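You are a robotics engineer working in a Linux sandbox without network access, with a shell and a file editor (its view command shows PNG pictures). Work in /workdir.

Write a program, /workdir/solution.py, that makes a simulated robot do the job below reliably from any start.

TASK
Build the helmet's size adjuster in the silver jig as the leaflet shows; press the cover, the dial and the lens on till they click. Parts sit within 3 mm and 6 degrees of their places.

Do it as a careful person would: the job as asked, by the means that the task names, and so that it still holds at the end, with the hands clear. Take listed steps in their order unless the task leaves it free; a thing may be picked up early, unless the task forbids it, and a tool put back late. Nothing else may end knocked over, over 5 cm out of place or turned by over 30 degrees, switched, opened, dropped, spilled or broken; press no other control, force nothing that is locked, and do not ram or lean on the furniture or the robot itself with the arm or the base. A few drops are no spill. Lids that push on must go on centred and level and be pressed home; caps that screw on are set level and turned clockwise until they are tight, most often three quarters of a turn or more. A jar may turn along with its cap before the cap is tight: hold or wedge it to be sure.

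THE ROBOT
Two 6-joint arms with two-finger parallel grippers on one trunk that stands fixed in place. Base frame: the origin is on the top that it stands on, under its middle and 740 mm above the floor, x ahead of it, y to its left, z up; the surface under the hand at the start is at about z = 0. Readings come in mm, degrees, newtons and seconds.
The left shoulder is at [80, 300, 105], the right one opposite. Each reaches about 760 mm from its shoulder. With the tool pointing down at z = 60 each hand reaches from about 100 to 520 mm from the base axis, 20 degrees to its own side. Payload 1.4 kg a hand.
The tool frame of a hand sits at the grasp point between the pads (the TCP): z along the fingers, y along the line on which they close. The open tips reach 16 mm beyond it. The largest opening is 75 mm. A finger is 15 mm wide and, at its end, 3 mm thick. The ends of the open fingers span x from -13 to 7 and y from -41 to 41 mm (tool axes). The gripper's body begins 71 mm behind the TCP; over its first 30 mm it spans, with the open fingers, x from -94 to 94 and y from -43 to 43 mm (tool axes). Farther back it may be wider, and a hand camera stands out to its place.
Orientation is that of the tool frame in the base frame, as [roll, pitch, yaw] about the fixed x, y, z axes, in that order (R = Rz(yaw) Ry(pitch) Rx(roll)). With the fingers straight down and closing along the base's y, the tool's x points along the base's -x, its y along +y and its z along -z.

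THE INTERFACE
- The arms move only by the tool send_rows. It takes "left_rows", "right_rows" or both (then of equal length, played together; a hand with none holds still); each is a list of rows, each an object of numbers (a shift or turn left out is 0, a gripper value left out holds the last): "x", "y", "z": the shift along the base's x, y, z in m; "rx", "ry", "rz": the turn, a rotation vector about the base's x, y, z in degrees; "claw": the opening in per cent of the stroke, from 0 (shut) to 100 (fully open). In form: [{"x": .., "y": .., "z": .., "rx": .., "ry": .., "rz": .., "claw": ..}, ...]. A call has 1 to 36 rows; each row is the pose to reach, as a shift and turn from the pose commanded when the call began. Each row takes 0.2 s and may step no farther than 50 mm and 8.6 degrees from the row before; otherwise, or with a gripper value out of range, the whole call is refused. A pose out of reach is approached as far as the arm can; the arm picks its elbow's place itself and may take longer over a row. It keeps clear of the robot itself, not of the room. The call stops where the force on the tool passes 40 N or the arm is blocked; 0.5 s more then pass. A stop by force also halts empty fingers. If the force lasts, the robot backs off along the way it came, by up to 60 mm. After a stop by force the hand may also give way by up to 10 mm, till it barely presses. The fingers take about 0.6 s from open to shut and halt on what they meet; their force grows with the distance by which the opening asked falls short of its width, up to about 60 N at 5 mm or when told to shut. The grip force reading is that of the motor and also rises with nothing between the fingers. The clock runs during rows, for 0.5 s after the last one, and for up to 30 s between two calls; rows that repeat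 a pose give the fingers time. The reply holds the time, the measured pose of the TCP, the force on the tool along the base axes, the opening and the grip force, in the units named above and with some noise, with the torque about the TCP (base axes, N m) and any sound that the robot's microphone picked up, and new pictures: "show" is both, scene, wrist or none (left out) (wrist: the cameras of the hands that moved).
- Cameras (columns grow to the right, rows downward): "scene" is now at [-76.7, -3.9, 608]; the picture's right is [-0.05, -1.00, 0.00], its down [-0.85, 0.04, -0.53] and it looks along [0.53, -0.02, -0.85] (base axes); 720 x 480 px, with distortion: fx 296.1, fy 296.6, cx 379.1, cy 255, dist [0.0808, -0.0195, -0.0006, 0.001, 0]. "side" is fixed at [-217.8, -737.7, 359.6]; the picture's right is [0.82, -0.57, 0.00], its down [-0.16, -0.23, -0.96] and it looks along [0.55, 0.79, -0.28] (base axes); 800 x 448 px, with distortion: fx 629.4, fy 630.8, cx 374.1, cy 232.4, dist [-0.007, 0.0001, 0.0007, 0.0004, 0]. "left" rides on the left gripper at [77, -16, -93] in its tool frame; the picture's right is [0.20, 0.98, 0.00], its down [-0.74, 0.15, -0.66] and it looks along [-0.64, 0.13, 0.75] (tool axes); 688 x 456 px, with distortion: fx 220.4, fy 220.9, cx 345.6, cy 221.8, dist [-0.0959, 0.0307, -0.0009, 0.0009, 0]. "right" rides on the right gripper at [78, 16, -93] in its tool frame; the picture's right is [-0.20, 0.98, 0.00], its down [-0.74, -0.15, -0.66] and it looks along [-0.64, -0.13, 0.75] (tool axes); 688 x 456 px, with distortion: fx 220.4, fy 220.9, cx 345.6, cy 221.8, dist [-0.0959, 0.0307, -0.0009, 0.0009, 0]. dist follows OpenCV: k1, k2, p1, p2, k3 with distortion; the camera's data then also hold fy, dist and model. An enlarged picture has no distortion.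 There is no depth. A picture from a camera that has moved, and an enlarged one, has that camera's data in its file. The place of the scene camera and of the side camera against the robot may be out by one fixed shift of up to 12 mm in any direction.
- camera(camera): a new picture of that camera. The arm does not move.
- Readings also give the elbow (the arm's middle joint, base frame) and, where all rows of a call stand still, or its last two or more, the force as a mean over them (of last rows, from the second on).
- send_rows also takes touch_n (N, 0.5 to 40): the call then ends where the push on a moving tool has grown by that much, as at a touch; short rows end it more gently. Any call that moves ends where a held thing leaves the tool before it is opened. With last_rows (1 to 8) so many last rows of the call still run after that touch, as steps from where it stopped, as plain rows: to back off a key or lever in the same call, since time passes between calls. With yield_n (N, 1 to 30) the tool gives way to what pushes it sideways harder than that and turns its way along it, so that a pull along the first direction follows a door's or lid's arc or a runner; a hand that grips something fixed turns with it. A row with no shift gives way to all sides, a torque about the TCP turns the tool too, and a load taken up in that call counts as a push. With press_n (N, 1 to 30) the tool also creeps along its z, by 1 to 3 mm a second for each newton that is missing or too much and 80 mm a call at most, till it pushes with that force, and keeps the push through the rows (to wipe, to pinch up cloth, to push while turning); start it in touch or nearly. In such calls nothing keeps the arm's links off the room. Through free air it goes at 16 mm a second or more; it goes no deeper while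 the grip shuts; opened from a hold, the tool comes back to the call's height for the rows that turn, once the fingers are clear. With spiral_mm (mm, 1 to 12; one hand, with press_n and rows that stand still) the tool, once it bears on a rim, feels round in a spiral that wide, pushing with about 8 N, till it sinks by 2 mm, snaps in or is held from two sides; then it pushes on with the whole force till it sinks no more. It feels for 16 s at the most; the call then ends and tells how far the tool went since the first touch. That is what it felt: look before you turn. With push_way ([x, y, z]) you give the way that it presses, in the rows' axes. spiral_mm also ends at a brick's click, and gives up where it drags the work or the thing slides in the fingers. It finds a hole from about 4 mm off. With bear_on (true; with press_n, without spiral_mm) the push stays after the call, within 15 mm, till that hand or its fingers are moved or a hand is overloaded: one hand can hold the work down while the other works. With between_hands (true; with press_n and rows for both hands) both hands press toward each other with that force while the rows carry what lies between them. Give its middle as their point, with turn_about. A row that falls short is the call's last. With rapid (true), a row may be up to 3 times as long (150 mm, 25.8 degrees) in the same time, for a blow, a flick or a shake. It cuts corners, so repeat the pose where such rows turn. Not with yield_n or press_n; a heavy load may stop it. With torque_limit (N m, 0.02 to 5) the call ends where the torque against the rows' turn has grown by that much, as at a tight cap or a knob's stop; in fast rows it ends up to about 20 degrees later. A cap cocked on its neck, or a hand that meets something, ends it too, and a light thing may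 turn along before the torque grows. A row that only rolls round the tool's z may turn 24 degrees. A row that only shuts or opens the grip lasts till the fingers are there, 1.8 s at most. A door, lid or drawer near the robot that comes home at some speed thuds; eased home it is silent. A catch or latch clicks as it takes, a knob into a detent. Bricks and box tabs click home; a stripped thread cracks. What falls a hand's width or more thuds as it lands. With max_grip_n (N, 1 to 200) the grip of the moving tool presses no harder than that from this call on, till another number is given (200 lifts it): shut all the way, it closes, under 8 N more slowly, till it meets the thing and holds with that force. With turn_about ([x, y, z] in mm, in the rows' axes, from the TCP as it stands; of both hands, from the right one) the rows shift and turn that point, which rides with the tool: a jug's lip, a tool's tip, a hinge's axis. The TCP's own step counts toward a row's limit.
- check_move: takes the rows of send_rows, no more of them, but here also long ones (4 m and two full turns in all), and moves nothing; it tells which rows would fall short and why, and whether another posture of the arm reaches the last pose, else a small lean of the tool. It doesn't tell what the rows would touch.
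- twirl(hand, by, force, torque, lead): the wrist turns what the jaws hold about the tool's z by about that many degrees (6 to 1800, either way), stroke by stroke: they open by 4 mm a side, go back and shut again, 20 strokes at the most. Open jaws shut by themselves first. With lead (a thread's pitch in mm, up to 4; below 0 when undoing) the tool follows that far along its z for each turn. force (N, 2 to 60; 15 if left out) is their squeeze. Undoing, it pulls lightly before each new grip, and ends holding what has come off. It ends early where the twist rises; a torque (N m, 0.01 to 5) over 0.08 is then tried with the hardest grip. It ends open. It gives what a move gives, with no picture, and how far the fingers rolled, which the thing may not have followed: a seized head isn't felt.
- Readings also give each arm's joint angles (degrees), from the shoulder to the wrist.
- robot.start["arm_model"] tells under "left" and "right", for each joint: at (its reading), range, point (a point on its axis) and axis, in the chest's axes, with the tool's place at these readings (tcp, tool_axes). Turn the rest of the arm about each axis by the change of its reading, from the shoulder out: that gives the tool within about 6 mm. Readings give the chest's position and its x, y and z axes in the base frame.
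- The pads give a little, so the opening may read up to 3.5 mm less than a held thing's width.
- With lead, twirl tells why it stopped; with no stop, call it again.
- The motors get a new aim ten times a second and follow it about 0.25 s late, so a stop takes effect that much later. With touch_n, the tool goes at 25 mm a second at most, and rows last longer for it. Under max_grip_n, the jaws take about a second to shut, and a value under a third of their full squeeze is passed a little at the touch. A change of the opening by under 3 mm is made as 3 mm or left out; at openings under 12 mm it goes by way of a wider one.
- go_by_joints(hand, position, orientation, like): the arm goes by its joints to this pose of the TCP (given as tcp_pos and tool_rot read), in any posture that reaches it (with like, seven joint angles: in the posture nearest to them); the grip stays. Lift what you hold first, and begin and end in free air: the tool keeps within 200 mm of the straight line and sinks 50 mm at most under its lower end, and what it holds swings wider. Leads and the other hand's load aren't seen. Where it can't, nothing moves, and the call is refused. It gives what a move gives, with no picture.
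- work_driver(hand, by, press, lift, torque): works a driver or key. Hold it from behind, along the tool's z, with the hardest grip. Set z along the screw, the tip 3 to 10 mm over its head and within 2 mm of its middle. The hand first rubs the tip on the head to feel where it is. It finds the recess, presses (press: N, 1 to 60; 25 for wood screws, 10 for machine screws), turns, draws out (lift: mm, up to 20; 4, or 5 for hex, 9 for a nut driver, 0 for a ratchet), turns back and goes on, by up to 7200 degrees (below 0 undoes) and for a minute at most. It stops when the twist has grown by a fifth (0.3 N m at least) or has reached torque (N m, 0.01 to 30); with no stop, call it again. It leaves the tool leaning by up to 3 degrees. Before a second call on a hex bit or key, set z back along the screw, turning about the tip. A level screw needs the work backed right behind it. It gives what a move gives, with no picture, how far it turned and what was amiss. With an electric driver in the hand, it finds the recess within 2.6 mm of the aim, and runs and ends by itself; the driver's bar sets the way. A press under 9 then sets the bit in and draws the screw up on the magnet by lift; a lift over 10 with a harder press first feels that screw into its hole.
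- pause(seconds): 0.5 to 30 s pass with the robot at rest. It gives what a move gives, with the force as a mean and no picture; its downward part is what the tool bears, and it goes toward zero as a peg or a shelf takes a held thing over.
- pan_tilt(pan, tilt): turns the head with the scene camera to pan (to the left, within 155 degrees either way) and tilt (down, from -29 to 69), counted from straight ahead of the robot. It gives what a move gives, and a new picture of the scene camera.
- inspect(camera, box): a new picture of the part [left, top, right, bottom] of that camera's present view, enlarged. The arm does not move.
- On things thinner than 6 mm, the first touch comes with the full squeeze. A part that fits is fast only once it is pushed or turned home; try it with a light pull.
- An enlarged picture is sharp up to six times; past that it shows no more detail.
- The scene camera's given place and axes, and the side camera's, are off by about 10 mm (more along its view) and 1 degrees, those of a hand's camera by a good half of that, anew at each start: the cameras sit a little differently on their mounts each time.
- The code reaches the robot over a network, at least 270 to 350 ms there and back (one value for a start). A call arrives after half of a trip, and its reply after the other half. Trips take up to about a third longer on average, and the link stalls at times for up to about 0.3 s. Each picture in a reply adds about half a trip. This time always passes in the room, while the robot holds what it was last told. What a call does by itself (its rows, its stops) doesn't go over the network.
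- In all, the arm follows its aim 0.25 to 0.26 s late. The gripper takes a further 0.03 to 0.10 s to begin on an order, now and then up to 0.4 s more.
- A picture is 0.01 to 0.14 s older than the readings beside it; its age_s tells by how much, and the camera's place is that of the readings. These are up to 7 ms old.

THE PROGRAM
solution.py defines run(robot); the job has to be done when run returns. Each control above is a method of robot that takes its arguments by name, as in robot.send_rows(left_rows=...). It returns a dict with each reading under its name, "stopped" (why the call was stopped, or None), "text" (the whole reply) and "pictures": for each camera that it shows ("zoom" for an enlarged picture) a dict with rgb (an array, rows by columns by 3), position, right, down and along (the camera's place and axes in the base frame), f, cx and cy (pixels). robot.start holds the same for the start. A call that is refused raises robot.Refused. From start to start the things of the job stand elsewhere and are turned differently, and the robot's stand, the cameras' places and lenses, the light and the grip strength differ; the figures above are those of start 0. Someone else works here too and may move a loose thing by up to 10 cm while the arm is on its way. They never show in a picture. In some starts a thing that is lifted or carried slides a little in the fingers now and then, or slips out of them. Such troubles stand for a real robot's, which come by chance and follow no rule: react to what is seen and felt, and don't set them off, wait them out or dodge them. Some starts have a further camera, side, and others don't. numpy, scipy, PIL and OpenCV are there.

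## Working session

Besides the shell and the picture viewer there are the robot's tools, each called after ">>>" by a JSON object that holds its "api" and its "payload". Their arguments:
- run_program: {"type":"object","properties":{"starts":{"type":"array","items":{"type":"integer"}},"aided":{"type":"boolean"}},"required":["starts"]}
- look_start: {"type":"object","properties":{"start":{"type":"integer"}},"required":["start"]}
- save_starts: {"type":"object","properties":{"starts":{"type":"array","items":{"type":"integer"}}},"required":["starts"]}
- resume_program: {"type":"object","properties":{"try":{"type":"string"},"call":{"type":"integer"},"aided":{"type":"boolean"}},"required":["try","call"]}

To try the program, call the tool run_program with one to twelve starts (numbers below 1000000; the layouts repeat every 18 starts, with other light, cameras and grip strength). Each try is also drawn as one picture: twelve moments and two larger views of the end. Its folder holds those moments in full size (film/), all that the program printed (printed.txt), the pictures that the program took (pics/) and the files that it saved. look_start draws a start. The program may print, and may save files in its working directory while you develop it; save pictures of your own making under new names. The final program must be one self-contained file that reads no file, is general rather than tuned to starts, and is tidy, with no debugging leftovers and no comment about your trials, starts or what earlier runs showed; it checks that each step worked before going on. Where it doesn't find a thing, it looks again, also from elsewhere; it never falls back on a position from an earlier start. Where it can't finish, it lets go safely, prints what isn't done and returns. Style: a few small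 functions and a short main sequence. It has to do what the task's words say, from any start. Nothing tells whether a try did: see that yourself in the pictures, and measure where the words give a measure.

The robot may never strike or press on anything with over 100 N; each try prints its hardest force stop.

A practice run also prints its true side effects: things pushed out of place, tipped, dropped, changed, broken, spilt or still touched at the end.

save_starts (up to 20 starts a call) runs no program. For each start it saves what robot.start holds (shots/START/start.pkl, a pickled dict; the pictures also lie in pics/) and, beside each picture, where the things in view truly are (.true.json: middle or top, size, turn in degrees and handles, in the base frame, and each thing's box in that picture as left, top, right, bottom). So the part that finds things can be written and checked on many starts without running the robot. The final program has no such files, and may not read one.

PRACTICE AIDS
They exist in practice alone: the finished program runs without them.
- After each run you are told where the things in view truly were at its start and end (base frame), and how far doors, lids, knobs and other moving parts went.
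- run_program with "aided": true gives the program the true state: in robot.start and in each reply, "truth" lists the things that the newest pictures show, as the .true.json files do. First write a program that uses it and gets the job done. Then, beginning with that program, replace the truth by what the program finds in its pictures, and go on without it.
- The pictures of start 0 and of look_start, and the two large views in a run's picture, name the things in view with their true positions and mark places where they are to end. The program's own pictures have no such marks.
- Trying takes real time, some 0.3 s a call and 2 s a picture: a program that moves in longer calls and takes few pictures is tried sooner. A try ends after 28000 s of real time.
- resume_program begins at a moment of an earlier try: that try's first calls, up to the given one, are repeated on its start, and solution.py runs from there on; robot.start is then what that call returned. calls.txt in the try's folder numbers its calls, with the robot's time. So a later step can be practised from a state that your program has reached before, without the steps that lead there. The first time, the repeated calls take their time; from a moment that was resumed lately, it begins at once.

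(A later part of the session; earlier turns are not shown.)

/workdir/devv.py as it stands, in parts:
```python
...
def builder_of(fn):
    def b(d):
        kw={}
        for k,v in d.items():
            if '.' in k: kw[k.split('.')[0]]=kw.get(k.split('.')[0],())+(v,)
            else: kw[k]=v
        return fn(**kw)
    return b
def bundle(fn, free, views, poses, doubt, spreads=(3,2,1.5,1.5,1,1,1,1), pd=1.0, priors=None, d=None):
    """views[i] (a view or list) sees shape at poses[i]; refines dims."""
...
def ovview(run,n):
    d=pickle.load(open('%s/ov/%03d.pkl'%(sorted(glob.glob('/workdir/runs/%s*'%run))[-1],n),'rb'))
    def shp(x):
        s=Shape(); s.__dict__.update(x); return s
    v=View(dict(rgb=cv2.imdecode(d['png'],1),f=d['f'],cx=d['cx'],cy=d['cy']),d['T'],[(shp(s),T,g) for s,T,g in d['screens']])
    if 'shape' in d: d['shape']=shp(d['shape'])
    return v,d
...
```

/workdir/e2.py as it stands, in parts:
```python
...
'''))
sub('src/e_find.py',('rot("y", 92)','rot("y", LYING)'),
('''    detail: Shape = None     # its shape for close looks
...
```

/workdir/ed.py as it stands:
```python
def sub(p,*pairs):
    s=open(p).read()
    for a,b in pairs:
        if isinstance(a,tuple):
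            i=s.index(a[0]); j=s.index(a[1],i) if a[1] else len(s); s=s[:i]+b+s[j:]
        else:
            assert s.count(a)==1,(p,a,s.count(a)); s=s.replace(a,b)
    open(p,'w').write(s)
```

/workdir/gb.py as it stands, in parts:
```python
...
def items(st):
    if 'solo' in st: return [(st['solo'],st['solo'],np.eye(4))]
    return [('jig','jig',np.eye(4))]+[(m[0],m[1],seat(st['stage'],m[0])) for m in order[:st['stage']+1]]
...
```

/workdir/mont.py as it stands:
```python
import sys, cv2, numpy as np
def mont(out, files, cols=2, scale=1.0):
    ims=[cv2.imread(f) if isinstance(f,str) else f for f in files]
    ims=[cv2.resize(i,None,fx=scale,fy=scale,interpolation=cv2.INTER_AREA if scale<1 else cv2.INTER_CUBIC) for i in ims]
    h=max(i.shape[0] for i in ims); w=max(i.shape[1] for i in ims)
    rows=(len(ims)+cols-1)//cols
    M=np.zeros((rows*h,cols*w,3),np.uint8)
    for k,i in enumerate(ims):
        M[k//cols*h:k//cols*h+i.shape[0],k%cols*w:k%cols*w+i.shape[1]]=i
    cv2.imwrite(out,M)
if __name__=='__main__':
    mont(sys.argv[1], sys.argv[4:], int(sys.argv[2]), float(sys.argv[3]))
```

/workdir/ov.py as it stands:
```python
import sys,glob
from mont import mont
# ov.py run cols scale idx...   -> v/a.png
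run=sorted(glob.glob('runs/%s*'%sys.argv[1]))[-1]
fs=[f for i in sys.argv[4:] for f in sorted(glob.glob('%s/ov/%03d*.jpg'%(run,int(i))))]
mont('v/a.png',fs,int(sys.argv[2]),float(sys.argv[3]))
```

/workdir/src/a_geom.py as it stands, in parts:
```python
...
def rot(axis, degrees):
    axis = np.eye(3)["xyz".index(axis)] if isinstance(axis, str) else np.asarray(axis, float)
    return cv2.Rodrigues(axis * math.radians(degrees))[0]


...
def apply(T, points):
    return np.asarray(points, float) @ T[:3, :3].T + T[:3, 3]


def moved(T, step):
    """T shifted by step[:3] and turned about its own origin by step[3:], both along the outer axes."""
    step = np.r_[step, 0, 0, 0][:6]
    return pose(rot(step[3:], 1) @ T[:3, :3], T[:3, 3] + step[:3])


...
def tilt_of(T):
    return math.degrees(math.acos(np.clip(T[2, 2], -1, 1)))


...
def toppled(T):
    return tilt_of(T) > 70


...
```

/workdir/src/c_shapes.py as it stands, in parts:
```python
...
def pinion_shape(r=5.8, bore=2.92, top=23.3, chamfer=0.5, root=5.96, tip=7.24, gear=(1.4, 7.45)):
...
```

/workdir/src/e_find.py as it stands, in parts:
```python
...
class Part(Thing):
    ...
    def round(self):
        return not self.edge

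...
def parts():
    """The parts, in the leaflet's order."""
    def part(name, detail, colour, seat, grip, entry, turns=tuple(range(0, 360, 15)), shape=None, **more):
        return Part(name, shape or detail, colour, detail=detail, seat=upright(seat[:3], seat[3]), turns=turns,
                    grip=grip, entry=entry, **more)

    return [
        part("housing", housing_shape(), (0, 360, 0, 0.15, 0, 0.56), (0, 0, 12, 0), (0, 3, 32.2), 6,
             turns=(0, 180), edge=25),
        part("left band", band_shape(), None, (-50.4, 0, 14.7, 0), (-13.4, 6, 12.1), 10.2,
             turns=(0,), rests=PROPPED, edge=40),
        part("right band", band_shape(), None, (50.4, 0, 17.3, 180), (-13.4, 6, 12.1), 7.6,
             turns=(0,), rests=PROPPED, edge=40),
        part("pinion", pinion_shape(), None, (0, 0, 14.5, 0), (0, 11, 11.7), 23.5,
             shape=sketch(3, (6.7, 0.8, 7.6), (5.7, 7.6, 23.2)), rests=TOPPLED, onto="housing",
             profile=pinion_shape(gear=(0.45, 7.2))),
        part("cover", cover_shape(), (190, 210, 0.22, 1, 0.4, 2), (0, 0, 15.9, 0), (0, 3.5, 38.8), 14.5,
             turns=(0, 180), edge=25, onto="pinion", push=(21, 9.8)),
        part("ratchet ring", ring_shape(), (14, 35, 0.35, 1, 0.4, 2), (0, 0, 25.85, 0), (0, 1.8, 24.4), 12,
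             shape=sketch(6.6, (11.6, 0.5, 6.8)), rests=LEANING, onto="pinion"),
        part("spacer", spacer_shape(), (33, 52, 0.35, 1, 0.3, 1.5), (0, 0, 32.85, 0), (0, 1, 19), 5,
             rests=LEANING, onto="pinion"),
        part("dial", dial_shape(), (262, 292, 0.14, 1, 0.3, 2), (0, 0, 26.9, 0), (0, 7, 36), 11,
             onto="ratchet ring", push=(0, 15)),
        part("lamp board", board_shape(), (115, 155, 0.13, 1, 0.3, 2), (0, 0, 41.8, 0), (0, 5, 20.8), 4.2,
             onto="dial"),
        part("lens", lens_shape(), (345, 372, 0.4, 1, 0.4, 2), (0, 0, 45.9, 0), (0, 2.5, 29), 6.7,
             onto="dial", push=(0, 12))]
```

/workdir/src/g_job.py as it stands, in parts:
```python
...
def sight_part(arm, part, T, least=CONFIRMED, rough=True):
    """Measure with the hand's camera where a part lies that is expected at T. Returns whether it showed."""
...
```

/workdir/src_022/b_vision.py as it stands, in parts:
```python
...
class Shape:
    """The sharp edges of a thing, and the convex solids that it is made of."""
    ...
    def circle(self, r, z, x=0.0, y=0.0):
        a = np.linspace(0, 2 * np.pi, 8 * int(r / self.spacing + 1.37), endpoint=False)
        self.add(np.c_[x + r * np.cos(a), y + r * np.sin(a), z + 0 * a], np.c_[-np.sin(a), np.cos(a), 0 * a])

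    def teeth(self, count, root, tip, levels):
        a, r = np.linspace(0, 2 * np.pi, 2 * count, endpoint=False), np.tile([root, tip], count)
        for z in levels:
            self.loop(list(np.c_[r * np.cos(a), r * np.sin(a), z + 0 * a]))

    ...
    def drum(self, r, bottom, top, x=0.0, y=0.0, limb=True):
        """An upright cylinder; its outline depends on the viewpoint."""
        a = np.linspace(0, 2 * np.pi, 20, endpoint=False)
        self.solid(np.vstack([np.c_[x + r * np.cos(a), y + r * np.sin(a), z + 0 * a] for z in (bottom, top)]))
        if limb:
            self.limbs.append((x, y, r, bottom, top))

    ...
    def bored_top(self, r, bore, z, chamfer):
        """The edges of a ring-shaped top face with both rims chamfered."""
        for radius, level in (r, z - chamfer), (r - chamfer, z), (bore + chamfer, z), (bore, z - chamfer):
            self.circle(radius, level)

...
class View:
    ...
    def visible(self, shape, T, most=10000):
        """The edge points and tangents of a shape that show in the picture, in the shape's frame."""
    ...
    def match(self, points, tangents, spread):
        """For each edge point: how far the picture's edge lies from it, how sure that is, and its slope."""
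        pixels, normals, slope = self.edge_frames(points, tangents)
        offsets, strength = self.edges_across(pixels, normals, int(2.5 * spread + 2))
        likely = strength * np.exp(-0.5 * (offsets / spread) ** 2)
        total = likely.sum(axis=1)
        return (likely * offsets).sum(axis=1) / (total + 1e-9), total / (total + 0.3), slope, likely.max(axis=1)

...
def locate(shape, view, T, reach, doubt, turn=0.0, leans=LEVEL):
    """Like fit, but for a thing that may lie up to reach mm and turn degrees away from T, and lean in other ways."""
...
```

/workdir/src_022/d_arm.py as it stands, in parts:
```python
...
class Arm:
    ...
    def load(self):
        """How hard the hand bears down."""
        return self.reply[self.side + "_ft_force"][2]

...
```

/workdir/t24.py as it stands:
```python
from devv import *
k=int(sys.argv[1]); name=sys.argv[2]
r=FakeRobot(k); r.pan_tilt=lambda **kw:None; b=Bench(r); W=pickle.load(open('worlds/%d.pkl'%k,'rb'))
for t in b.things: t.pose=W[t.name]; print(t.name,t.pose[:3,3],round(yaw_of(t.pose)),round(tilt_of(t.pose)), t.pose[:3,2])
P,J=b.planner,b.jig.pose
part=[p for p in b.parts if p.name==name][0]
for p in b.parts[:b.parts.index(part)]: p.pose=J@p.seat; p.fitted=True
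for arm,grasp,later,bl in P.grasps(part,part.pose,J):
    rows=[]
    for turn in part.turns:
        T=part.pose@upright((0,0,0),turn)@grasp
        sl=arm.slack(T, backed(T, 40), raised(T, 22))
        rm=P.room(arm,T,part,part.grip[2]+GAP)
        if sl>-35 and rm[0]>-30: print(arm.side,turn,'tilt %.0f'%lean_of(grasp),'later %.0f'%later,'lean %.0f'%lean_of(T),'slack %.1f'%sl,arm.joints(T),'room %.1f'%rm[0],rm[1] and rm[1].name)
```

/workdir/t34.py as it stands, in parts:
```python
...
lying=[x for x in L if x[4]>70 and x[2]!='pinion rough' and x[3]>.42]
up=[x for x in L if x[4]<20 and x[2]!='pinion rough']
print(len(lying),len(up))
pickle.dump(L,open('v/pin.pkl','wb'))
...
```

```bash
cd /workdir && cat > t37.py <<'E'
from t34 import *
part=parts()[3]
class A:
    def look(s,*a): return s.v
a=A(); res=[]
def log_fit(tag,view,shape,T,seen,share): res.append((seen,share))
import devv
sight_part.__globals__['log_fit']=log_fit
for r,n,tag,share,tilt in L:
    if tag not in('pinion rough','pinion fine'): continue
    v,d=ovview(r,n)
    if not toppled(d['expected']): continue
    a.v=v; sight_part(a,part,d['expected'],0.3,tag=='pinion rough'); T,s=res[-1]
    print(r,n,tag,'old %.2f t%d'%(share,tilt),apply(d['seen'],(0,0,12)).round(0),'new %.2f t%.0f'%(s,tilt_of(T)),apply(T,(0,0,12)).round(0),'flip' if T[:3,2]@d['expected'][:3,2]<0 else '', 'oldflip' if d['seen'][:3,2]@d['expected'][:3,2]<0 else '')
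E
(python t37.py > v/t37.txt &  python t7.py 11 17 0 5 16 2 11 ; wait); awk '{print}' v/t37.txt | cut -c1-140 | grep -E "022_start(119|83)|flip|new 0.[0-4]"
```

```text
11 hou:l c109 l24 r1 ->(130,0 l24) | hou:r c3 l0 r6 | ban:r c41 l3 r11 ->(130,-120 l8) | ban:r c6 l0 r9 | ban:r c16 l8 r9>l8 | pin:r c137 l38 r0 ->(280,-330 l40) | pin:r c2 l0 r14 | cov:l c62 l24 r6 ->(190,90 l24) | cov:r c5 l0 r6 | rin:r c10 l24 r6 | spa:r c11 l0 r3 | dia:r c2 l0 r10 | boa:r c2 l0 r8 | len:r c4 l0 r5 minroom 22 14s
17 hou:r c6 l0 r7 | pin:r c8 l0 r7 ->(280,-240 l0) | ban:l c7 l2 r11 | ban:l c62 l22 r8 ->(190,60 l16) | ban:r c5 l0 r9 | pin:r c4 l0 r14 | cov:l c18 l8 r6>l8 | rin:r c12 l23 r5 | spa:r c13 l0 r3 | dia:l c9 l0 r10 | boa:r c4 l0 r8 | len:r c6 l0 r5 minroom 22 6s
0 hou:l c24 l0 r2 | ban:l c5 l1 r10 | ban:r c39 l53 r6>l16 | pin:l c14 l0 r13 | cov:l c68 l28 r5 ->(220,0 l28) | cov:r c5 l0 r6 | rin:r c6 l2 r5 | spa:r c18 l3 r2 | dia:r c6 l0 r11 | boa:r c7 l0 r8 | len:r c16 l8 r5>l8 minroom 22 6s
5 hou:l c11 l0 r7 | ban:l c19 l9 r13>l8 | ban:l c10 l1 r11 | pin:l c7 l0 r13 | cov:l c3 l1 r7 | rin:r c24 l7 r7>l16 | spa:r c13 l3 r4 | dia:r c9 l0 r10 | boa:r c13 l0 r8 | len:r c12 l0 r4 minroom 23 3s
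16 hou:r c88 l40 r4 ->(190,60 l39) | hou:l c4 l0 r6 | ban:l c8 l8 r17 | ban:l c9 l2 r10 | pin:r c29 l8 r6>l8 | cov:l c4 l1 r5 | rin:r c14 l0 r3 | spa:r c8 l2 r4 | dia:r c5 l0 r10 | boa:r c5 l0 r7 | len:r c6 l0 r4 minroom 22 4s
2 hou:l c7 l0 r6 | ban:l c33 l0 r8 | ban:l c52 l25 r18 ->(190,30 l8) | ban:r c6 l0 r9 | pin:r c13 l0 r13 | cov:l c4 l0 r6 | rin:r c12 l4 r4 | spa:r c18 l2 r3 | dia:l c3 l0 r11 | boa:l c6 l0 r8 | len:l c10 l0 r5 minroom 22 5s
11 hou:l c109 l24 r1 ->(130,0 l24) | hou:r c3 l0 r6 | ban:r c41 l3 r11 ->(130,-120 l8) | ban:r c6 l0 r9 | ban:r c16 l8 r9>l8 | pin:r c137 l38 r0 ->(280,-330 l40) | pin:r c2 l0 r14 | cov:l c62 l24 r6 ->(190,90 l24) | cov:r c5 l0 r6 | rin:r c10 l24 r6 | spa:r c11 l0 r3 | dia:r c2 l0 r10 | boa:r c2 l0 r8 | len:r c4 l0 r5 minroom 22 9s
017_start65 42 pinion rough old 0.33 t93 [ 341. -406.   11.] new 0.32 t92 [ 344. -406.    8.] flip oldflip
017_start65 49 pinion rough old 0.26 t99 [  86. -250.   16.] new 0.25 t94 [  84. -248.   16.] flip oldflip
017_start65 54 pinion rough old 0.66 t107 [475.  94.   5.] new 0.60 t107 [478.  91.   2.] flip oldflip
017_start65 55 pinion rough old 0.38 t82 [516. 108.  -1.] new 0.46 t93 [510. 108.   5.] flip oldflip
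017_start65 59 pinion rough old 0.35 t125 [ 484. -310.  -12.] new 0.29 t87 [ 525. -291.    1.] flip 
017_start65 75 pinion rough old 0.69 t107 [483.  86.  -4.] new 0.31 t92 [478.  89.   0.] flip oldflip
017_start65 79 pinion rough old 0.66 t93 [ 307. -333.    4.] new 0.65 t94 [ 306. -333.    6.] flip oldflip
017_start83 41 pinion rough old 0.50 t97 [ 305. -334.    7.] new 0.49 t98 [ 305. -334.    8.]  
017_start83 43 pinion rough old 0.40 t87 [ 306. -336.    4.] new 0.49 t95 [ 307. -335.    8.]  
017_start83 49 pinion rough old 0.36 t67 [ 327. -406.   30.] new 0.35 t92 [ 330. -396.    8.] flip 
017_start83 65 pinion rough old 0.61 t93 [ 306. -332.    3.] new 0.56 t98 [ 306. -332.    5.] flip oldflip
022_start119 44 pinion rough old 0.60 t102 [ 307. -334.    7.] new 0.63 t102 [ 307. -334.    5.]  
022_start119 45 pinion rough old 0.68 t95 [ 305. -334.    7.] new 0.72 t94 [ 306. -334.    5.]  
022_start119 46 pinion fine old 0.61 t95 [ 304. -332.    6.] new 0.67 t94 [ 304. -332.    5.]  
022_start119 49 pinion rough old 0.68 t97 [ 279. -314.    6.] new 0.60 t96 [ 279. -314.    5.]  
022_start119 50 pinion rough old 0.53 t103 [ 272. -317.    1.] new 0.52 t99 [ 272. -318.    3.]  
022_start119 51 pinion fine old 0.43 t106 [ 272. -316.   -0.] new 0.60 t95 [ 272. -317.    0.]  
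022_start119 54 pinion rough old 0.71 t96 [ 281. -313.    6.] new 0.61 t96 [ 281. -314.    5.]  
022_start119 55 pinion rough old 0.55 t104 [ 273. -317.    2.] new 0.53 t103 [ 273. -317.    3.]  
022_start119 56 pinion rough old 0.73 t94 [ 276. -315.    4.] new 0.64 t95 [ 276. -315.    3.]  
022_start119 57 pinion fine old 0.68 t93 [ 277. -314.    4.] new 0.63 t96 [ 277. -315.    4.]  
022_start119 60 pinion rough old 0.73 t93 [ 250. -309.    4.] new 0.66 t95 [ 250. -309.    3.]  
022_start119 61 pinion rough old 0.49 t99 [ 245. -311.    2.] new 0.58 t101 [ 245. -312.    5.]  
022_start119 62 pinion fine old 0.43 t101 [ 245. -311.    1.] new 0.55 t95 [ 245. -311.    2.]  
022_start119 65 pinion rough old 0.69 t96 [ 253. -307.    6.] new 0.61 t96 [ 253. -307.    5.]  
022_start119 66 pinion rough old 0.56 t106 [ 246. -311.    4.] new 0.54 t103 [ 246. -311.    4.]  
022_start119 67 pinion rough old 0.65 t97 [ 249. -310.    5.] new 0.59 t95 [ 249. -311.    4.]  
022_start119 68 pinion fine old 0.68 t94 [ 250. -309.    5.] new 0.62 t96 [ 250. -310.    5.]  
022_start119 71 pinion rough old 0.52 t93 [ 287. -350.   -5.] new 0.57 t96 [ 283. -341.    5.]  oldflip
022_start119 72 pinion rough old 0.63 t97 [ 283. -341.    5.] new 0.57 t96 [ 283. -341.    6.]  
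022_start119 73 pinion rough old 0.58 t105 [ 276. -343.    3.] new 0.55 t103 [ 276. -343.    4.]  
022_start119 74 pinion fine old 0.49 t107 [ 275. -342.    1.] new 0.50 t99 [ 275. -343.    0.]  
022_start119 77 pinion rough old 0.49 t98 [ 292. -353.  -16.] new 0.59 t96 [ 284. -341.    6.]  oldflip
022_start119 78 pinion rough old 0.43 t84 [ 285. -342.    4.] new 0.49 t91 [ 286. -342.    1.]  
022_start119 80 pinion rough old 0.68 t94 [ 282. -336.    7.] new 0.66 t95 [ 283. -338.    5.] flip oldflip
022_start119 82 pinion rough old 0.68 t126 [ 462. -295.   26.] new 0.29 t88 [ 512. -294.   -4.] flip 
022_start119 100 pinion rough old 0.32 t111 [ 481. -302.  -10.] new 0.32 t99 [ 487. -301.  -18.]  
022_start119 101 pinion rough old 0.48 t87 [ 282. -342.    7.] new 0.55 t96 [ 283. -342.    6.] flip oldflip
022_start119 103 pinion rough old 0.37 t84 [ 288. -341.   -3.] new 0.61 t95 [ 283. -338.    5.] flip 
022_start119 116 pinion rough old 0.66 t106 [473. 100.   8.] new 0.58 t106 [479.  95.   2.] flip oldflip
022_start119 123 pinion rough old 0.51 t87 [ 284. -342.    6.] new 0.59 t96 [ 284. -342.    5.]  
022_start119 144 pinion rough old 0.39 t85 [ 289. -346.   -8.] new 0.55 t96 [ 284. -342.    6.]  
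022_start119 164 pinion rough old 0.47 t88 [ 284. -342.    5.] new 0.48 t91 [ 286. -342.    1.]  
022_start119 185 pinion rough old 0.28 t67 [ 303. -342.  -22.] new 0.27 t99 [ 292. -341.  -20.]  
022_start119 205 pinion rough old 0.26 t68 [ 302. -341.  -20.] new 0.25 t95 [ 291. -339.   19.] flip 
022_start119 229 pinion rough old 0.67 t126 [ 463. -295.   25.] new 0.29 t88 [ 515. -293.   -5.] flip 
022_start83 46 pinion rough old 0.52 t97 [ 305. -332.    7.] new 0.53 t98 [ 305. -332.    8.]  
022_start83 47 pinion rough old 0.67 t93 [ 306. -333.    4.] new 0.66 t93 [ 306. -333.    5.]  
022_start83 48 pinion fine old 0.65 t93 [ 306. -333.    4.] new 0.69 t93 [ 305. -333.    5.]  
022_start83 51 pinion rough old 0.65 t93 [ 278. -347.    6.] new 0.59 t94 [ 278. -347.    7.]  
022_start83 52 pinion rough old 0.57 t99 [ 272. -350.    7.] new 0.64 t98 [ 272. -350.    6.]  
022_start83 53 pinion fine old 0.53 t101 [ 272. -350.    7.] new 0.53 t97 [ 271. -349.    4.]  
022_start83 56 pinion rough old 0.69 t92 [ 279. -347.    6.] new 0.60 t94 [ 279. -347.    6.]  
022_start83 57 pinion rough old 0.63 t101 [ 271. -350.    2.] new 0.61 t97 [ 271. -351.    5.]  
022_start83 58 pinion rough old 0.77 t93 [ 274. -348.    5.] new 0.66 t95 [ 274. -349.    3.]  
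022_start83 59 pinion fine old 0.71 t93 [ 275. -347.    6.] new 0.67 t96 [ 275. -348.    5.]  
022_start83 62 pinion rough old 0.76 t93 [ 284. -311.    6.] new 0.66 t97 [ 284. -311.    5.]  
022_start83 68 pinion rough old 0.74 t93 [ 284. -311.    5.] new 0.66 t97 [ 284. -312.    5.]  
022_start83 69 pinion rough old 0.60 t102 [ 278. -315.    3.] new 0.62 t98 [ 279. -315.    6.]  
022_start83 70 pinion fine old 0.08 t102 [ 272. -317.   -0.] new 0.08 t94 [ 273. -318.    5.]  
022_start83 73 pinion rough old 0.58 t101 [ 235. -251.    7.] new 0.58 t99 [ 234. -252.   10.]  
022_start83 74 pinion rough old 0.82 t94 [ 231. -259.    6.] new 0.73 t97 [ 231. -259.    5.]  
022_start83 75 pinion fine old 0.80 t94 [ 231. -257.    6.] new 0.72 t97 [ 231. -258.    6.]  
022_start83 78 pinion rough old 0.81 t93 [ 256. -311.    5.] new 0.71 t97 [ 256. -311.    5.]  
022_start83 84 pinion rough old 0.66 t95 [ 257. -309.    9.] new 0.74 t95 [ 258. -308.    7.]  
022_start83 85 pinion rough old 0.58 t100 [ 251. -314.    6.] new 0.63 t99 [ 251. -314.    5.]  
022_start83 86 pinion fine old 0.53 t102 [ 250. -314.    4.] new 0.56 t95 [ 251. -315.    4.]  
022_start83 89 pinion rough old 0.76 t93 [ 257. -309.    6.] new 0.67 t97 [ 258. -310.    5.]  
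022_start83 90 pinion rough old 0.54 t99 [ 252. -314.    7.] new 0.62 t98 [ 252. -314.    6.]  
022_start83 91 pinion fine old 0.52 t101 [ 251. -314.    7.] new 0.49 t98 [ 251. -314.    3.]  
022_start83 94 pinion rough old 0.77 t93 [ 257. -310.    6.] new 0.67 t97 [ 258. -310.    5.]  
022_start83 95 pinion rough old 0.60 t98 [ 251. -315.    5.] new 0.64 t98 [ 251. -315.    5.]  
022_start83 96 pinion fine old 0.56 t100 [ 250. -315.    5.] new 0.59 t100 [ 251. -315.    3.]  
022_start83 99 pinion rough old 0.78 t93 [ 257. -310.    7.] new 0.69 t97 [ 258. -310.    6.]  
022_start83 100 pinion rough old 0.81 t94 [ 254. -311.    6.] new 0.74 t97 [ 255. -312.    5.]  
022_start83 101 pinion fine old 0.76 t94 [ 255. -312.    6.] new 0.72 t96 [ 255. -312.    5.]  
022_start83 104 pinion rough old 0.79 t93 [ 251. -341.    6.] new 0.72 t96 [ 251. -341.    5.]  
022_start83 105 pinion rough old 0.57 t99 [ 247. -344.    6.] new 0.62 t99 [ 247. -344.    6.]  
022_start83 106 pinion fine old 0.56 t101 [ 246. -344.    6.] new 0.54 t95 [ 246. -344.    4.]  
022_start83 109 pinion rough old 0.70 t93 [ 254. -341.    6.] new 0.59 t97 [ 255. -341.    5.]  
022_start83 110 pinion rough old 0.61 t98 [ 247. -344.    5.] new 0.64 t97 [ 247. -344.    5.]  
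022_start83 111 pinion fine old 0.56 t100 [ 246. -344.    7.] new 0.58 t100 [ 246. -344.    4.]  
022_start83 114 pinion rough old 0.72 t93 [ 254. -341.    6.] new 0.60 t94 [ 254. -341.    6.]  
022_start83 115 pinion rough old 0.59 t98 [ 247. -344.    5.] new 0.63 t97 [ 247. -344.    5.]  
022_start83 116 pinion fine old 0.53 t101 [ 247. -344.    7.] new 0.56 t95 [ 246. -344.    4.]  
```

```bash
cd /workdir && cat > t38.py <<'E'
from t34 import *
import collections
part=parts()[3]
S=[]
for r,n,tag,share,tilt in L:
    if tag not in('pinion rough','pinion fine','pinion held') or tilt<70 or share<.42: continue
    v,d=ovview(r,n); m=apply(d['seen'],(0,0,12))
    if m[0]>400 or m[2]<-1.5 : continue
    T,s=locate(part.profile,v,lying(d['seen']),4,(3,3,2,1.5,1,2),12)
    S.append((r,n,tag,T,s))
pickle.dump(S,open('v/lying.pkl','wb')); print(len(S))
G=collections.defaultdict(lambda:[0,0])
for r,n,tag,T,s in S:
    v,d=ovview(r,n); p,t=v.visible(part.profile,T); best=v.match(apply(T,p),t@T[:3,:3].T,1.0)[3]
    for q,tt,b in zip(p,t,best):
        rr=math.hypot(*q[:2]); k=('limb',round(rr,1)) if abs(tt[2])>.9 else ('loop',round(q[2],2),round(rr*2)/2)
        G[tag[7:],k][0]+=b; G[tag[7:],k][1]+=1
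for k,(s,n) in sorted(G.items(),key=str): print(k,'%.2f %d'%(s/n,n))
E
time python t38.py
```

```text
[{'name': 'pinion', 'centre': [313.0, -322.0, 7.0], 'size': [14.0, 14.0, 23.0], 'yaw': -85.0, 'tilt': 95, 'foot_top_z': [-4.0, 17.0], 'box': [445, 343, 465, 356]}] [{'name': 'pinion', 'centre': [231.0, -240.0, 12.0], 'size': [14.0, 14.0, 23.0], 'yaw': -160.0, 'tilt': 0, 'foot_top_z': [0.0, 23.0], 'box': [389, 328, 397, 343]}]
42 446Traceback (most recent call last):
  File "/workdir/t38.py", line 9, in <module>
    T,s=locate(part.profile,v,lying(d['seen']),4,(3,3,2,1.5,1,2),12)
                              ~~~~~^^^^^^^^^^^
TypeError: 'list' object is not callable

real	0m0.322s
user	0m0.483s
sys	0m0.033s
```

```bash
cd /workdir && sed -i 's/^lying=/lyingS=/; s/print(len(lying),len(up))//; s/^print(\[t for.*//; s/(.lying.,lying\[/("lying",lyingS[/' t34.py && time python t38.py
```

```text
126
('fine', ('limb', 5.8)) 0.94 1512
('fine', ('limb', 7.1)) 0.88 728
('fine', ('loop', np.float64(0.0), 3.5)) 0.73 618
('fine', ('loop', np.float64(0.45), 6.0)) 0.69 355
('fine', ('loop', np.float64(0.45), 6.5)) 0.60 1007
('fine', ('loop', np.float64(0.45), 7.0)) 0.53 547
('fine', ('loop', np.float64(0.5), 3.0)) 0.67 392
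('fine', ('loop', np.float64(22.8), 3.0)) 0.56 1120
('fine', ('loop', np.float64(22.8), 6.0)) 0.66 2340
('fine', ('loop', np.float64(23.3), 3.5)) 0.59 1321
('fine', ('loop', np.float64(23.3), 5.5)) 0.65 2033
('fine', ('loop', np.float64(7.2), 6.0)) 0.40 573
('fine', ('loop', np.float64(7.2), 6.5)) 0.40 1195
('fine', ('loop', np.float64(7.2), 7.0)) 0.42 613
('held', ('limb', 5.8)) 0.80 31
('held', ('limb', 7.1)) 0.92 234
('held', ('loop', np.float64(0.0), 3.5)) 0.63 537
('held', ('loop', np.float64(0.45), 6.0)) 0.69 223
('held', ('loop', np.float64(0.45), 6.5)) 0.53 530
('held', ('loop', np.float64(0.45), 7.0)) 0.59 266
('held', ('loop', np.float64(0.5), 3.0)) 0.77 392
('held', ('loop', np.float64(22.8), 3.0)) 0.63 311
('held', ('loop', np.float64(22.8), 6.0)) 0.74 563
('held', ('loop', np.float64(23.3), 3.5)) 0.72 414
('held', ('loop', np.float64(23.3), 5.5)) 0.79 594
('held', ('loop', np.float64(7.2), 6.0)) 0.49 172
('held', ('loop', np.float64(7.2), 6.5)) 0.47 397
('held', ('loop', np.float64(7.2), 7.0)) 0.39 206
('rough', ('limb', 5.8)) 0.95 4536
('rough', ('limb', 7.1)) 0.91 2178
('rough', ('loop', np.float64(0.0), 3.5)) 0.60 3575
('rough', ('loop', np.float64(0.45), 6.0)) 0.55 1643
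('rough', ('loop', np.float64(0.45), 6.5)) 0.58 3686
('rough', ('loop', np.float64(0.45), 7.0)) 0.59 1924
('rough', ('loop', np.float64(0.5), 3.0)) 0.48 2576
('rough', ('loop', np.float64(22.8), 3.0)) 0.50 2072
('rough', ('loop', np.float64(22.8), 6.0)) 0.64 6048
('rough', ('loop', np.float64(23.3), 3.5)) 0.64 2524
('rough', ('loop', np.float64(23.3), 5.5)) 0.68 5186
('rough', ('loop', np.float64(7.2), 6.0)) 0.41 1625
('rough', ('loop', np.float64(7.2), 6.5)) 0.42 3375
('rough', ('loop', np.float64(7.2), 7.0)) 0.48 1756
real	0m32.845s
user	0m32.827s
sys	0m0.179s
```

```bash
cd /workdir && cat > t39.py <<'E'
from t34 import *
S=pickle.load(open('v/lying.pkl','rb'))
V=[ovview(r,n)[0] for r,n,*_ in S]
def cand(r=5.8, bore=2.88, top=23.3, chamfer=0.5, root=5.98, tip=7.2, gear=(0.45,7.2), limb=7.08, foot=0.0, upper=(6.7,7.3), mode=0):
    s = Shape(0.5)
    s.drum(6.6, 0.55, 6.9, limb=False)
    s.drum(r, 8, top - chamfer - 0.1)
    s.bored_top(r, bore, top, chamfer)
    s.limbs.append((0, 0, limb, *gear))
    s.circle(bore+chamfer,foot); s.circle(bore,foot+chamfer)
    m=round(mode)
    if m==0: s.teeth(14, root, tip, gear)
    if m==1: s.teeth(14, root, tip, gear[:1])
    if m==2: s.teeth(14, root, tip, gear[:1]); s.circle(*upper)
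    if m==3: s.circle(root*0+upper[0],gear[0]); s.circle(*upper)
    if m==4: s.teeth(14, root, tip, gear[:1]); s.circle(r+.02,upper[1])
    return s
if __name__=='__main__':
 for mode,free in ((0,['root','tip','gear.0','gear.1']),(1,['root','tip','gear.0']),(2,['root','tip','gear.0','upper.1']),(3,['gear.0','upper.1','upper.0']),(4,['root','tip','gear.0','upper.1'])):
    sel=list(range(0,len(S),3))
    d,P=bundle(cand,free+['limb','bore','r','foot'],[V[i] for i in sel],[S[i][3] for i in sel],(3,3,3,3,1.5,4),d=dict(mode=mode))
    m=builder_of(cand)(d); out=[]
    for i in range(1,len(S),4):
        T=lying(S[i][3]); v=V[i]
        A,a=locate(m,v,moved(T,(3,-2,2)),12,(10,10,7,3,3,4),12 if mode!=3 else 0)
        B,b=locate(m,v,moved(T,(3,-2,2)),32,(10,10,7,3,3,4),12 if mode!=3 else 0,[rot(T[2,:3],180)])
        out.append((a,b,a-b,tilt_of(A),apply(A,(0,0,12))[2]))
    out=np.array(out); print('MODE',mode,'mean',out.mean(0),'sd',out.std(0),'min',out.min(0),'max',out.max(0),flush=True)
E
time python t39.py | grep -vE '^share|^ 0'
```

```text
root=5.85(0.02)  tip=7.06(0.02)  gear.0=0.37(0.05)  gear.1=7.62(0.04)  limb=7.07(0.02)  bore=2.84(0.01)  r=5.81(0.01)  foot=0.12(0.05)
MODE 0 mean [ 0.67  0.41  0.26 95.71  7.28] sd [0.06 0.05 0.08 2.24 7.6 ] min [ 0.56  0.28  0.08 92.75  2.46] max [  0.79   0.5    0.4  101.22  31.72]
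root=5.94(0.02)  tip=7.24(0.03)  gear.0=0.45(0.05)  limb=7.07(0.02)  bore=2.83(0.01)  r=5.80(0.01)  foot=0.10(0.05)
MODE 1 mean [ 0.69  0.45  0.24 95.96  7.54] sd [0.07 0.07 0.11 2.26 7.52] min [ 0.56  0.3   0.   92.7   2.64] max [  0.8    0.57   0.45 101.34  31.78]
root=6.12(0.02)  tip=7.44(0.02)  gear.0=-0.02(0.03)  upper.1=7.33(0.02)  limb=7.22(0.01)  bore=2.91(0.01)  r=5.93(0.01)  foot=-0.39(0.03)
MODE 2 mean [ 0.65  0.39  0.26 96.23  4.09] sd [0.07 0.06 0.11 2.46 7.68] min [ 0.52  0.25 -0.01 92.54 -0.  ] max [  0.76   0.52   0.46 101.45  29.42]
gear.0=0.40(0.06)  upper.1=7.64(0.04)  upper.0=6.58(0.02)  limb=7.09(0.02)  bore=2.89(0.01)  r=5.81(0.01)  foot=0.36(0.06)
MODE 3 mean [ 0.68  0.42  0.26 95.08  7.25] sd [0.06 0.05 0.08 2.12 7.56] min [ 0.53  0.3   0.1  89.9   1.86] max [  0.78   0.53   0.38 101.    31.64]
root=5.92(0.02)  tip=7.24(0.03)  gear.0=0.44(0.05)  upper.1=7.62(0.04)  limb=7.07(0.02)  bore=2.82(0.01)  r=5.81(0.01)  foot=0.05(0.05)
MODE 4 mean [ 0.68  0.41  0.27 96.04  7.49] sd [0.07 0.06 0.1  2.26 7.5 ] min [ 0.54  0.26  0.05 91.45  2.75] max [  0.78   0.52   0.45 101.21  31.83]
real	1m59.526s
user	1m58.505s
sys	0m0.510s
```

```bash
cd /workdir && python - <<'E'
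from ed import sub
sub('src/e_find.py',('profile=pinion_shape(gear=(0.45, 7.2))','profile=pinion_shape(bore=2.84, root=5.85, tip=7.14, gear=(0.4, 7.6))'))
E
python t24.py 11 pinion | tail -40 | cut -c1-170; grep -n "snapshot call" runs/022_start119/log.txt | sed -n 1,12p; grep -n "== pinion" runs/022_start119/log.txt; python build.py resume 022_start83 171 1
```

```text
left 30 tilt 95 later 185 lean 30 slack -10.6 (array([ -66.93,   73.25,   20.94,   60.7 ,  -16.35, -123.38]), np.float64(569.4057306104988), np.float64(-25.11416132419596
left 45 tilt 95 later 185 lean 45 slack -6.8 (array([ -64.43,   59.53,   55.46,   27.26,  -25.78, -122.13]), np.float64(540.2464473455772), np.float64(-37.74995691478363)
left 60 tilt 95 later 185 lean 60 slack -2.7 (array([ -62.19,   55.33,   75.71,   -2.86,  -34.86, -117.68]), np.float64(519.5325618915901), np.float64(-51.82267192687091)
left 330 tilt 95 later 185 lean 30 slack -24.7 (array([ -75.02,   77.32,   20.94,  109.3 ,   12.56, -110.23]), np.float64(727.0828949509128), np.float64(27.55225120439541
left 345 tilt 95 later 185 lean 15 slack -13.7 (array([ -73.54,   74.57,   20.94,   97.82,    7.26, -115.38]), np.float64(687.2009779434442), np.float64(13.32924779103408
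left 135 tilt 95 later 185 lean 45 slack -34.4 (array([-70.2 ,  80.69,  20.94, 119.43,  20.33,  71.08]), np.float64(798.6860725712478), np.float64(41.057954190937224)) ro
left 150 tilt 95 later 185 lean 30 slack -23.1 (array([-68.99,  77.57,  20.94, 107.71,  15.29,  64.23]), np.float64(766.615095742778), np.float64(26.21641707487137)) room
left 165 tilt 95 later 185 lean 15 slack -12.2 (array([-67.35,  75.15,  20.94,  96.4 ,   8.64,  58.52]), np.float64(730.493583097595), np.float64(12.484759450799283)) roo
left 180 tilt 95 later 185 lean 1 slack -10.6 (array([-65.31,  73.64,  20.94,  85.28,   0.54,  54.15]), np.float64(693.1517468518374), np.float64(-0.14637952891745526)) r
left 195 tilt 95 later 185 lean 15 slack -10.6 (array([-62.97,  73.27,  20.94,  73.91,  -8.78,  51.34]), np.float64(657.457428565164), np.float64(-11.891916691045429)) ro
left 210 tilt 95 later 185 lean 30 slack -10.6 (array([-60.46,  74.3 ,  20.94,  61.54, -19.  ,  50.43]), np.float64(626.0086098970435), np.float64(-23.23174800815373)) ro
left 225 tilt 95 later 185 lean 45 slack -10.6 (array([-58.02,  77.02,  20.94,  47.01, -29.59,  52.04]), np.float64(600.8551454626001), np.float64(-35.03867691599686)) ro
left 240 tilt 95 later 185 lean 60 slack -2.6 (array([-55.9 ,  76.16,  32.35,  22.73, -39.71,  57.27]), np.float64(583.3295625366786), np.float64(-48.75803015259508)) roo
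left 255 tilt 95 later 185 lean 74 slack 21.3 (array([-54.37,  73.14,  52.8 , -12.3 , -47.99,  67.62]), np.float64(574.0510062078803), np.float64(-66.358363235278)) room 
right 30 tilt 60 later 90 lean 46 slack -33.6 (array([ 29.84, -15.54, 163.93,  19.69, -44.33, 150.63]), np.float64(144.13483710395397), np.float64(-11.913389524617529)) r
right 45 tilt 60 later 90 lean 56 slack -21.4 (array([ 36.72,   2.46, 156.45,  29.12, -55.31, 138.38]), np.float64(165.27019210187552), np.float64(8.020199571861392)) roo
right 135 tilt 60 later 90 lean 56 slack 8.2 (array([-39.61,  -4.3 , 151.19,  13.72,  53.64,   7.97]), np.float64(208.94055411101925), np.float64(-19.385477595273766)) ro
right 150 tilt 60 later 90 lean 46 slack 0.0 (array([-30.23, -16.62, 153.88,  13.11,  36.71,   2.15]), np.float64(191.48109782773832), np.float64(-29.62914945201606)) roo
right 165 tilt 60 later 90 lean 38 slack -8.8 (array([-17.36, -24.09, 154.48,  14.52,  16.74,  -2.55]), np.float64(180.30264555230352), np.float64(-35.078974788530125)) r
right 180 tilt 60 later 90 lean 36 slack -5.6 (array([ -2.62, -24.92, 153.38,  16.3 ,  -4.79,  -7.08]), np.float64(180.665140998236), np.float64(-35.244498857190024)) roo
right 195 tilt 60 later 90 lean 38 slack 3.5 (array([ 11.05, -19.12, 150.67,  18.55, -25.06, -12.12]), np.float64(193.6089707275102), np.float64(-29.906765661923526)) roo
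right 210 tilt 60 later 90 lean 46 slack 14.8 (array([ 21.59,  -8.36, 146.2 ,  22.77, -42.1 , -18.46]), np.float64(215.17182883689847), np.float64(-19.394948446352743)) r
right 225 tilt 60 later 90 lean 56 slack 15.3 (array([ 28.73,   5.58, 139.64,  31.16, -55.62, -27.52]), np.float64(239.43783385396617), np.float64(-3.615390181763102)) ro
right 30 tilt 95 later 185 lean 30 slack -26.6 (array([ 18.84,   5.29, 131.33,  59.47, -25.27, 143.55]), np.float64(235.75117023946046), np.float64(16.0960381363852)) roo
right 45 tilt 95 later 185 lean 45 slack -12.0 (array([ 25.79,  18.44, 125.02,  68.09, -33.34, 129.03]), np.float64(258.9568821178981), np.float64(31.543756002331826)) ro
right 60 tilt 95 later 185 lean 60 slack -1.0 (array([ 30.09,  33.11, 117.6 ,  78.93, -38.44, 114.37]), np.float64(280.1076302814312), np.float64(49.64531086891514)) room
right 285 tilt 95 later 185 lean 75 slack -3.9 (array([ -45.81,   43.48,  120.01,   82.89,   49.21, -103.93]), np.float64(261.12379453786076), np.float64(66.3870854453356
right 300 tilt 95 later 185 lean 60 slack -5.8 (array([ -42.94,   26.81,  127.53,   69.91,   45.6 , -122.76]), np.float64(247.7103350658361), np.float64(44.2499581319573)
right 315 tilt 95 later 185 lean 45 slack -23.6 (array([ -37.32,   11.37,  133.65,   59.91,   38.76, -140.59]), np.float64(230.57304122401206), np.float64(24.928918907220
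right 105 tilt 95 later 185 lean 75 slack -12.3 (array([-36.18,  50.28,  99.6 ,  90.67,  57.84,  68.84]), np.float64(333.5617869580326), np.float64(60.55244145136446)) ro
right 120 tilt 95 later 185 lean 60 slack 3.9 (array([-33.71,  35.6 , 108.29,  72.35,  51.58,  46.59]), np.float64(322.89186969181765), np.float64(36.239146110314074)) ro
right 135 tilt 95 later 185 lean 45 slack 16.0 (array([-29.25,  23.65, 114.71,  60.2 ,  41.77,  29.57]), np.float64(310.0489977409385), np.float64(18.56080219962641)) roo
right 150 tilt 95 later 185 lean 30 slack 23.5 (array([-22.82,  14.98, 118.61,  53.32,  29.34,  16.28]), np.float64(298.21370314413474), np.float64(6.907487154583452)) ro
right 165 tilt 95 later 185 lean 15 slack 27.1 (array([-14.76,  10.01, 120.21,  50.4 ,  15.13,   5.07]), np.float64(290.96187234400423), np.float64(0.6234396831131164)) r
right 180 tilt 95 later 185 lean 1 slack 27.2 (array([ -5.87,   9.13, 119.73,  50.6 ,   0.15,  -5.29]), np.float64(291.0529575471607), np.float64(-0.5423404370849442)) ro
right 195 tilt 95 later 185 lean 15 slack 24.0 (array([  2.75,  12.34, 117.3 ,  53.64, -14.38, -15.71]), np.float64(299.16571670292007), np.float64(3.2816583138818656)) r
right 210 tilt 95 later 185 lean 30 slack 17.5 (array([ 10.17,  19.24, 112.97,  59.72, -27.38, -27.06]), np.float64(313.5365361913668), np.float64(11.924205443364404)) ro
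right 225 tilt 95 later 185 lean 45 slack 7.6 (array([ 15.85,  29.19, 106.73,  69.32, -38.08, -40.19]), np.float64(330.8084107968967), np.float64(25.23817553003341)) room
right 240 tilt 95 later 185 lean 60 slack -5.5 (array([ 19.68,  41.55,  98.73,  82.83, -46.  , -55.93]), np.float64(347.3161609499355), np.float64(43.10338183302458)) roo
right 255 tilt 95 later 185 lean 74 slack -21.2 (array([ 21.75,  55.49,  89.59,  99.87, -50.66, -74.48]), np.float64(360.02674916449047), np.float64(64.9516154966884)) ro
10:  snapshot call 17
28:  snapshot call 41
61:  snapshot call 79
86:  snapshot call 110
122:  snapshot call 163
139:  snapshot call 184
151:  snapshot call 203
171:  snapshot call 225
183:  snapshot call 242
202:  snapshot call 265
216:  snapshot call 288
261:  snapshot call 338
114:== pinion t=272
1714 lines dev
```

>>> {"api": "resume_program", "payload": {"try": "022_start83", "call": 171}}

```text
start 83: the program ran to its end; ended at 401 s after 64 calls; force stops 0; side effects: none; picture: runs/023_start83/film.png
truly, at the start (base frame, mm): adjuster housing middle [519.0, 191.0, 13.0], turned -102.0 degrees; toothed band middle [181.0, -150.0, 14.0], turned 19.0 degrees; toothed band middle [189.0, 159.0, 7.0], turned 101.0 degrees; pinion middle [313.0, -322.0, 7.0], turned -85.0 degrees; ratchet ring middle [352.0, -388.0, 14.0], turned -86.0 degrees; brass spacer middle [355.0, -430.0, 17.0], turned -90.0 degrees; lamp board middle [255.0, -429.0, 5.0], turned 113.0 degrees; adjuster cover middle [195.0, 256.0, 5.0], turned 160.0 degrees; ribbed dial middle [183.0, -43.0, 10.0], turned -114.0 degrees; lamp lens middle [431.0, -391.0, 6.0], turned 166.0 degrees; leaflet middle [559.0, -90.0, 133.0], turned -90.0 degrees
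truly, at the end (base frame, mm): adjuster housing middle [290.0, -90.0, 25.0], turned -90.0 degrees; toothed band middle [290.0, -39.0, 22.0], turned -90.0 degrees; toothed band middle [291.0, -141.0, 25.0], turned 90.0 degrees; pinion middle [291.0, -90.0, 27.0], turned -149.0 degrees; ratchet ring middle [352.0, -388.0, 14.0], turned -86.0 degrees; brass spacer middle [355.0, -430.0, 17.0], turned -90.0 degrees; lamp board middle [254.0, -429.0, 5.0], turned 113.0 degrees; adjuster cover middle [195.0, 256.0, 5.0], turned 160.0 degrees; ribbed dial middle [183.0, -43.0, 10.0], turned -114.0 degrees; lamp lens middle [431.0, -391.0, 6.0], turned 166.0 degrees; leaflet middle [559.0, -90.0, 133.0], turned -90.0 degrees
```

```bash
cd /workdir && cut -c1-150 runs/023_start83/log.txt | sed -e 's/  */ /g; s/\[ /[/g'; python ov.py 023_start83 4 0.45 $(seq 1 16)
```

```text
== pinion
 stand 0.92 [-23.0 0.8 7.7 -0.1 0.2 0.0]
 #1 search leaflet 5.6 (463,-90,-1 t1); jig 5.1 (290,-90,0 t0); rail tray 5.9 (370,189,-2 t1); peg tray 4.9 (354,-369,0 t0); pinion 1.2 (325,-321,7 t
 snapshot call 178
 go room 50 [-2.7 1.0 0.2 -0.0 0.3 -0.8] F [0.1, 1.1, -0.9] open 74.3
 #2 scout pinion 1.1 (array([316.7, -331.0, 10.5]), 94)
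 #3 pinion rough 0.55 [0.1 -0.1 -0.3 0.1 -2.6 -0.0] at [316.8 -331.1 10.3] tilt 98
 plan pinion right cost 109 tilt 60 lean 38 room 3.9 [-24.6 194.4 71.5 -26.8 27.4 18.5]
 go room 20 [1.9 -1.0 1.5 -0.6 -0.3 0.3] F [-0.1, 1.5, 0.7] open 22.6
 #4 pinion rough 0.67 [0.5 -5.2 -2.2 -2.1 0.4 -1.7] at [317.4 -336.3 7.5] tilt 95
 #5 pinion fine 0.63 [-0.0 1.8 0.3 -0.2 0.4 0.4] at [317.3 -334.4 8.0] tilt 95
 grasp [-1.7 0.1 2.1 0.2 0.1 -0.5] F [-8.2, -0.6, 10.4] open 22.4
 shut F [-3.2, 0.1, 5.9] open 10.3
 #6 pinion held 0.62 [-1.4 1.2 -0.1 -1.6 0.2 1.0] at [319.3 -333.0 27.3] tilt 94
 seating inf None
 spot [280.0 -330.0 1.5] 101 20
 go room 23 [-0.9 -1.0 4.6 -0.6 -0.2 0.5] F [0.7, 1.3, 0.2] open 10.3
 touch [0.0 0.5 -2.1 -0.3 -0.1 0.1] F [-0.9, -1.1, 2.6] open 10.3
 touch [0.8 1.6 -2.2 0.4 -0.2 -0.2] F [-0.4, -0.9, 4.7] open 10.3
 open F [-0.2, 0.1, 2.7] open 22.2
 snapshot call 198
 plan pinion right cost 2 tilt 0 lean 0 room 14.0 [-6.8 266.6 88.3 0.0 -0.0 2.6]
 go room 31 [-0.5 -1.2 3.4 -0.0 -0.7 -0.2] F [0.4, -1.0, 0.2] open 22.2
 #7 pinion rough 0.72 [3.4 -0.9 -1.3 0.1 1.9 -2.7] at [284.3 -329.2 -1.3] tilt 2
 #8 pinion fine 0.71 [-0.9 0.0 -0.3 0.3 0.2 -0.3] at [283.3 -329.2 -1.6] tilt 2
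 grasp [0.7 0.2 0.3 -0.3 -0.2 0.3] F [-0.3, 0.0, 0.4] open 22.2
 shut F [-0.3, 0.6, 1.0] open 10.3
 #9 pinion held 0.67 [1.0 0.4 1.6 0.1 -0.5 0.4] at [282.8 -328.6 24.5] tilt 2
 seating 2 None
 go room 46 [-0.3 0.9 4.9 0.4 -0.2 -0.6] F [1.0, 0.7, 0.4] open 10.3
 #10 jig 0.74 [1.5 0.2 -0.3 0.3 0.6 0.4] at [291.6 -89.7 -0.3] tilt 1
 #11 pinion held 0.63 [0.1 -0.0 -0.3 -0.4 -0.0 -0.3] at [288.0 -89.2 53.1] tilt 1
 #12 housing seated 0.62 [0.6 -0.1 0.6 -0.0 -0.1 0.1] at [290.5 -90.1 12.6] tilt 0
 #13 jig 0.74 [-0.2 -0.1 -0.2 0.1 0.1 -0.1] at [289.9 -90.1 -0.2] tilt 0
 #14 pinion held 0.64 [0.0 -0.0 0.1 0.0 -0.1 0.2] at [291.9 -89.4 54.1] tilt 1
 #15 housing seated 0.63 [0.0 -0.0 0.6 -0.0 -0.2 -0.1] at [290.6 -90.1 12.6] tilt 0
 probe [0.0 0.0 0.0]
 #16 jig 0.74 [-0.0 0.2 -0.1 -0.1 -0.0 0.0] at [290.1 -89.7 -0.1] tilt 0
 #17 pinion held 0.63 [-0.1 -0.0 -0.0 -0.1 0.1 -0.1] at [290.0 -91.3 42.1] tilt 1
 #18 housing seated 0.61 [-0.1 -0.1 0.6 0.0 -0.1 0.1] at [290.4 -90.2 12.6] tilt 0
 ready [0.0 -0.4 25.5 -0.1 0.2 -0.0] F [-0.2, 2.1, 0.3] open 10.3
 down 21 [-0.2 -0.5 22.4 -0.1 0.2 -0.0] F [-1.0, 0.8, 0.6] open 10.3
 down 16 [-0.7 0.0 17.1 0.1 -0.1 0.1] F [0.6, 0.3, -0.4] open 10.3
 down 11 [-0.0 -0.4 12.7 0.2 -0.3 -0.0] F [-0.6, 0.3, 0.6] open 10.3
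 down 5 [-0.5 -0.0 5.1 -0.0 0.2 0.1] F [-0.2, 0.2, 0.8] open 10.3
 down 0 [-0.4 -0.3 1.6 0.0 0.2 0.1] F [0.8, 0.8, 3.0] open 10.3
 press [-0.5 -0.2 1.3 0.1 0.1 0.1] F [0.0, 1.4, 5.6] open 10.3
 open F [0.5, 0.2, 1.5] open 22.2
 #19 jig 0.73 [0.1 -1.0 0.5 0.0 0.1 -0.1] at [290.2 -90.9 0.5] tilt 0
 #20 pinion seated 0.59 [0.3 0.5 0.7 -0.0 0.1 1.3] at [290.8 -89.7 15.2] tilt 0
```

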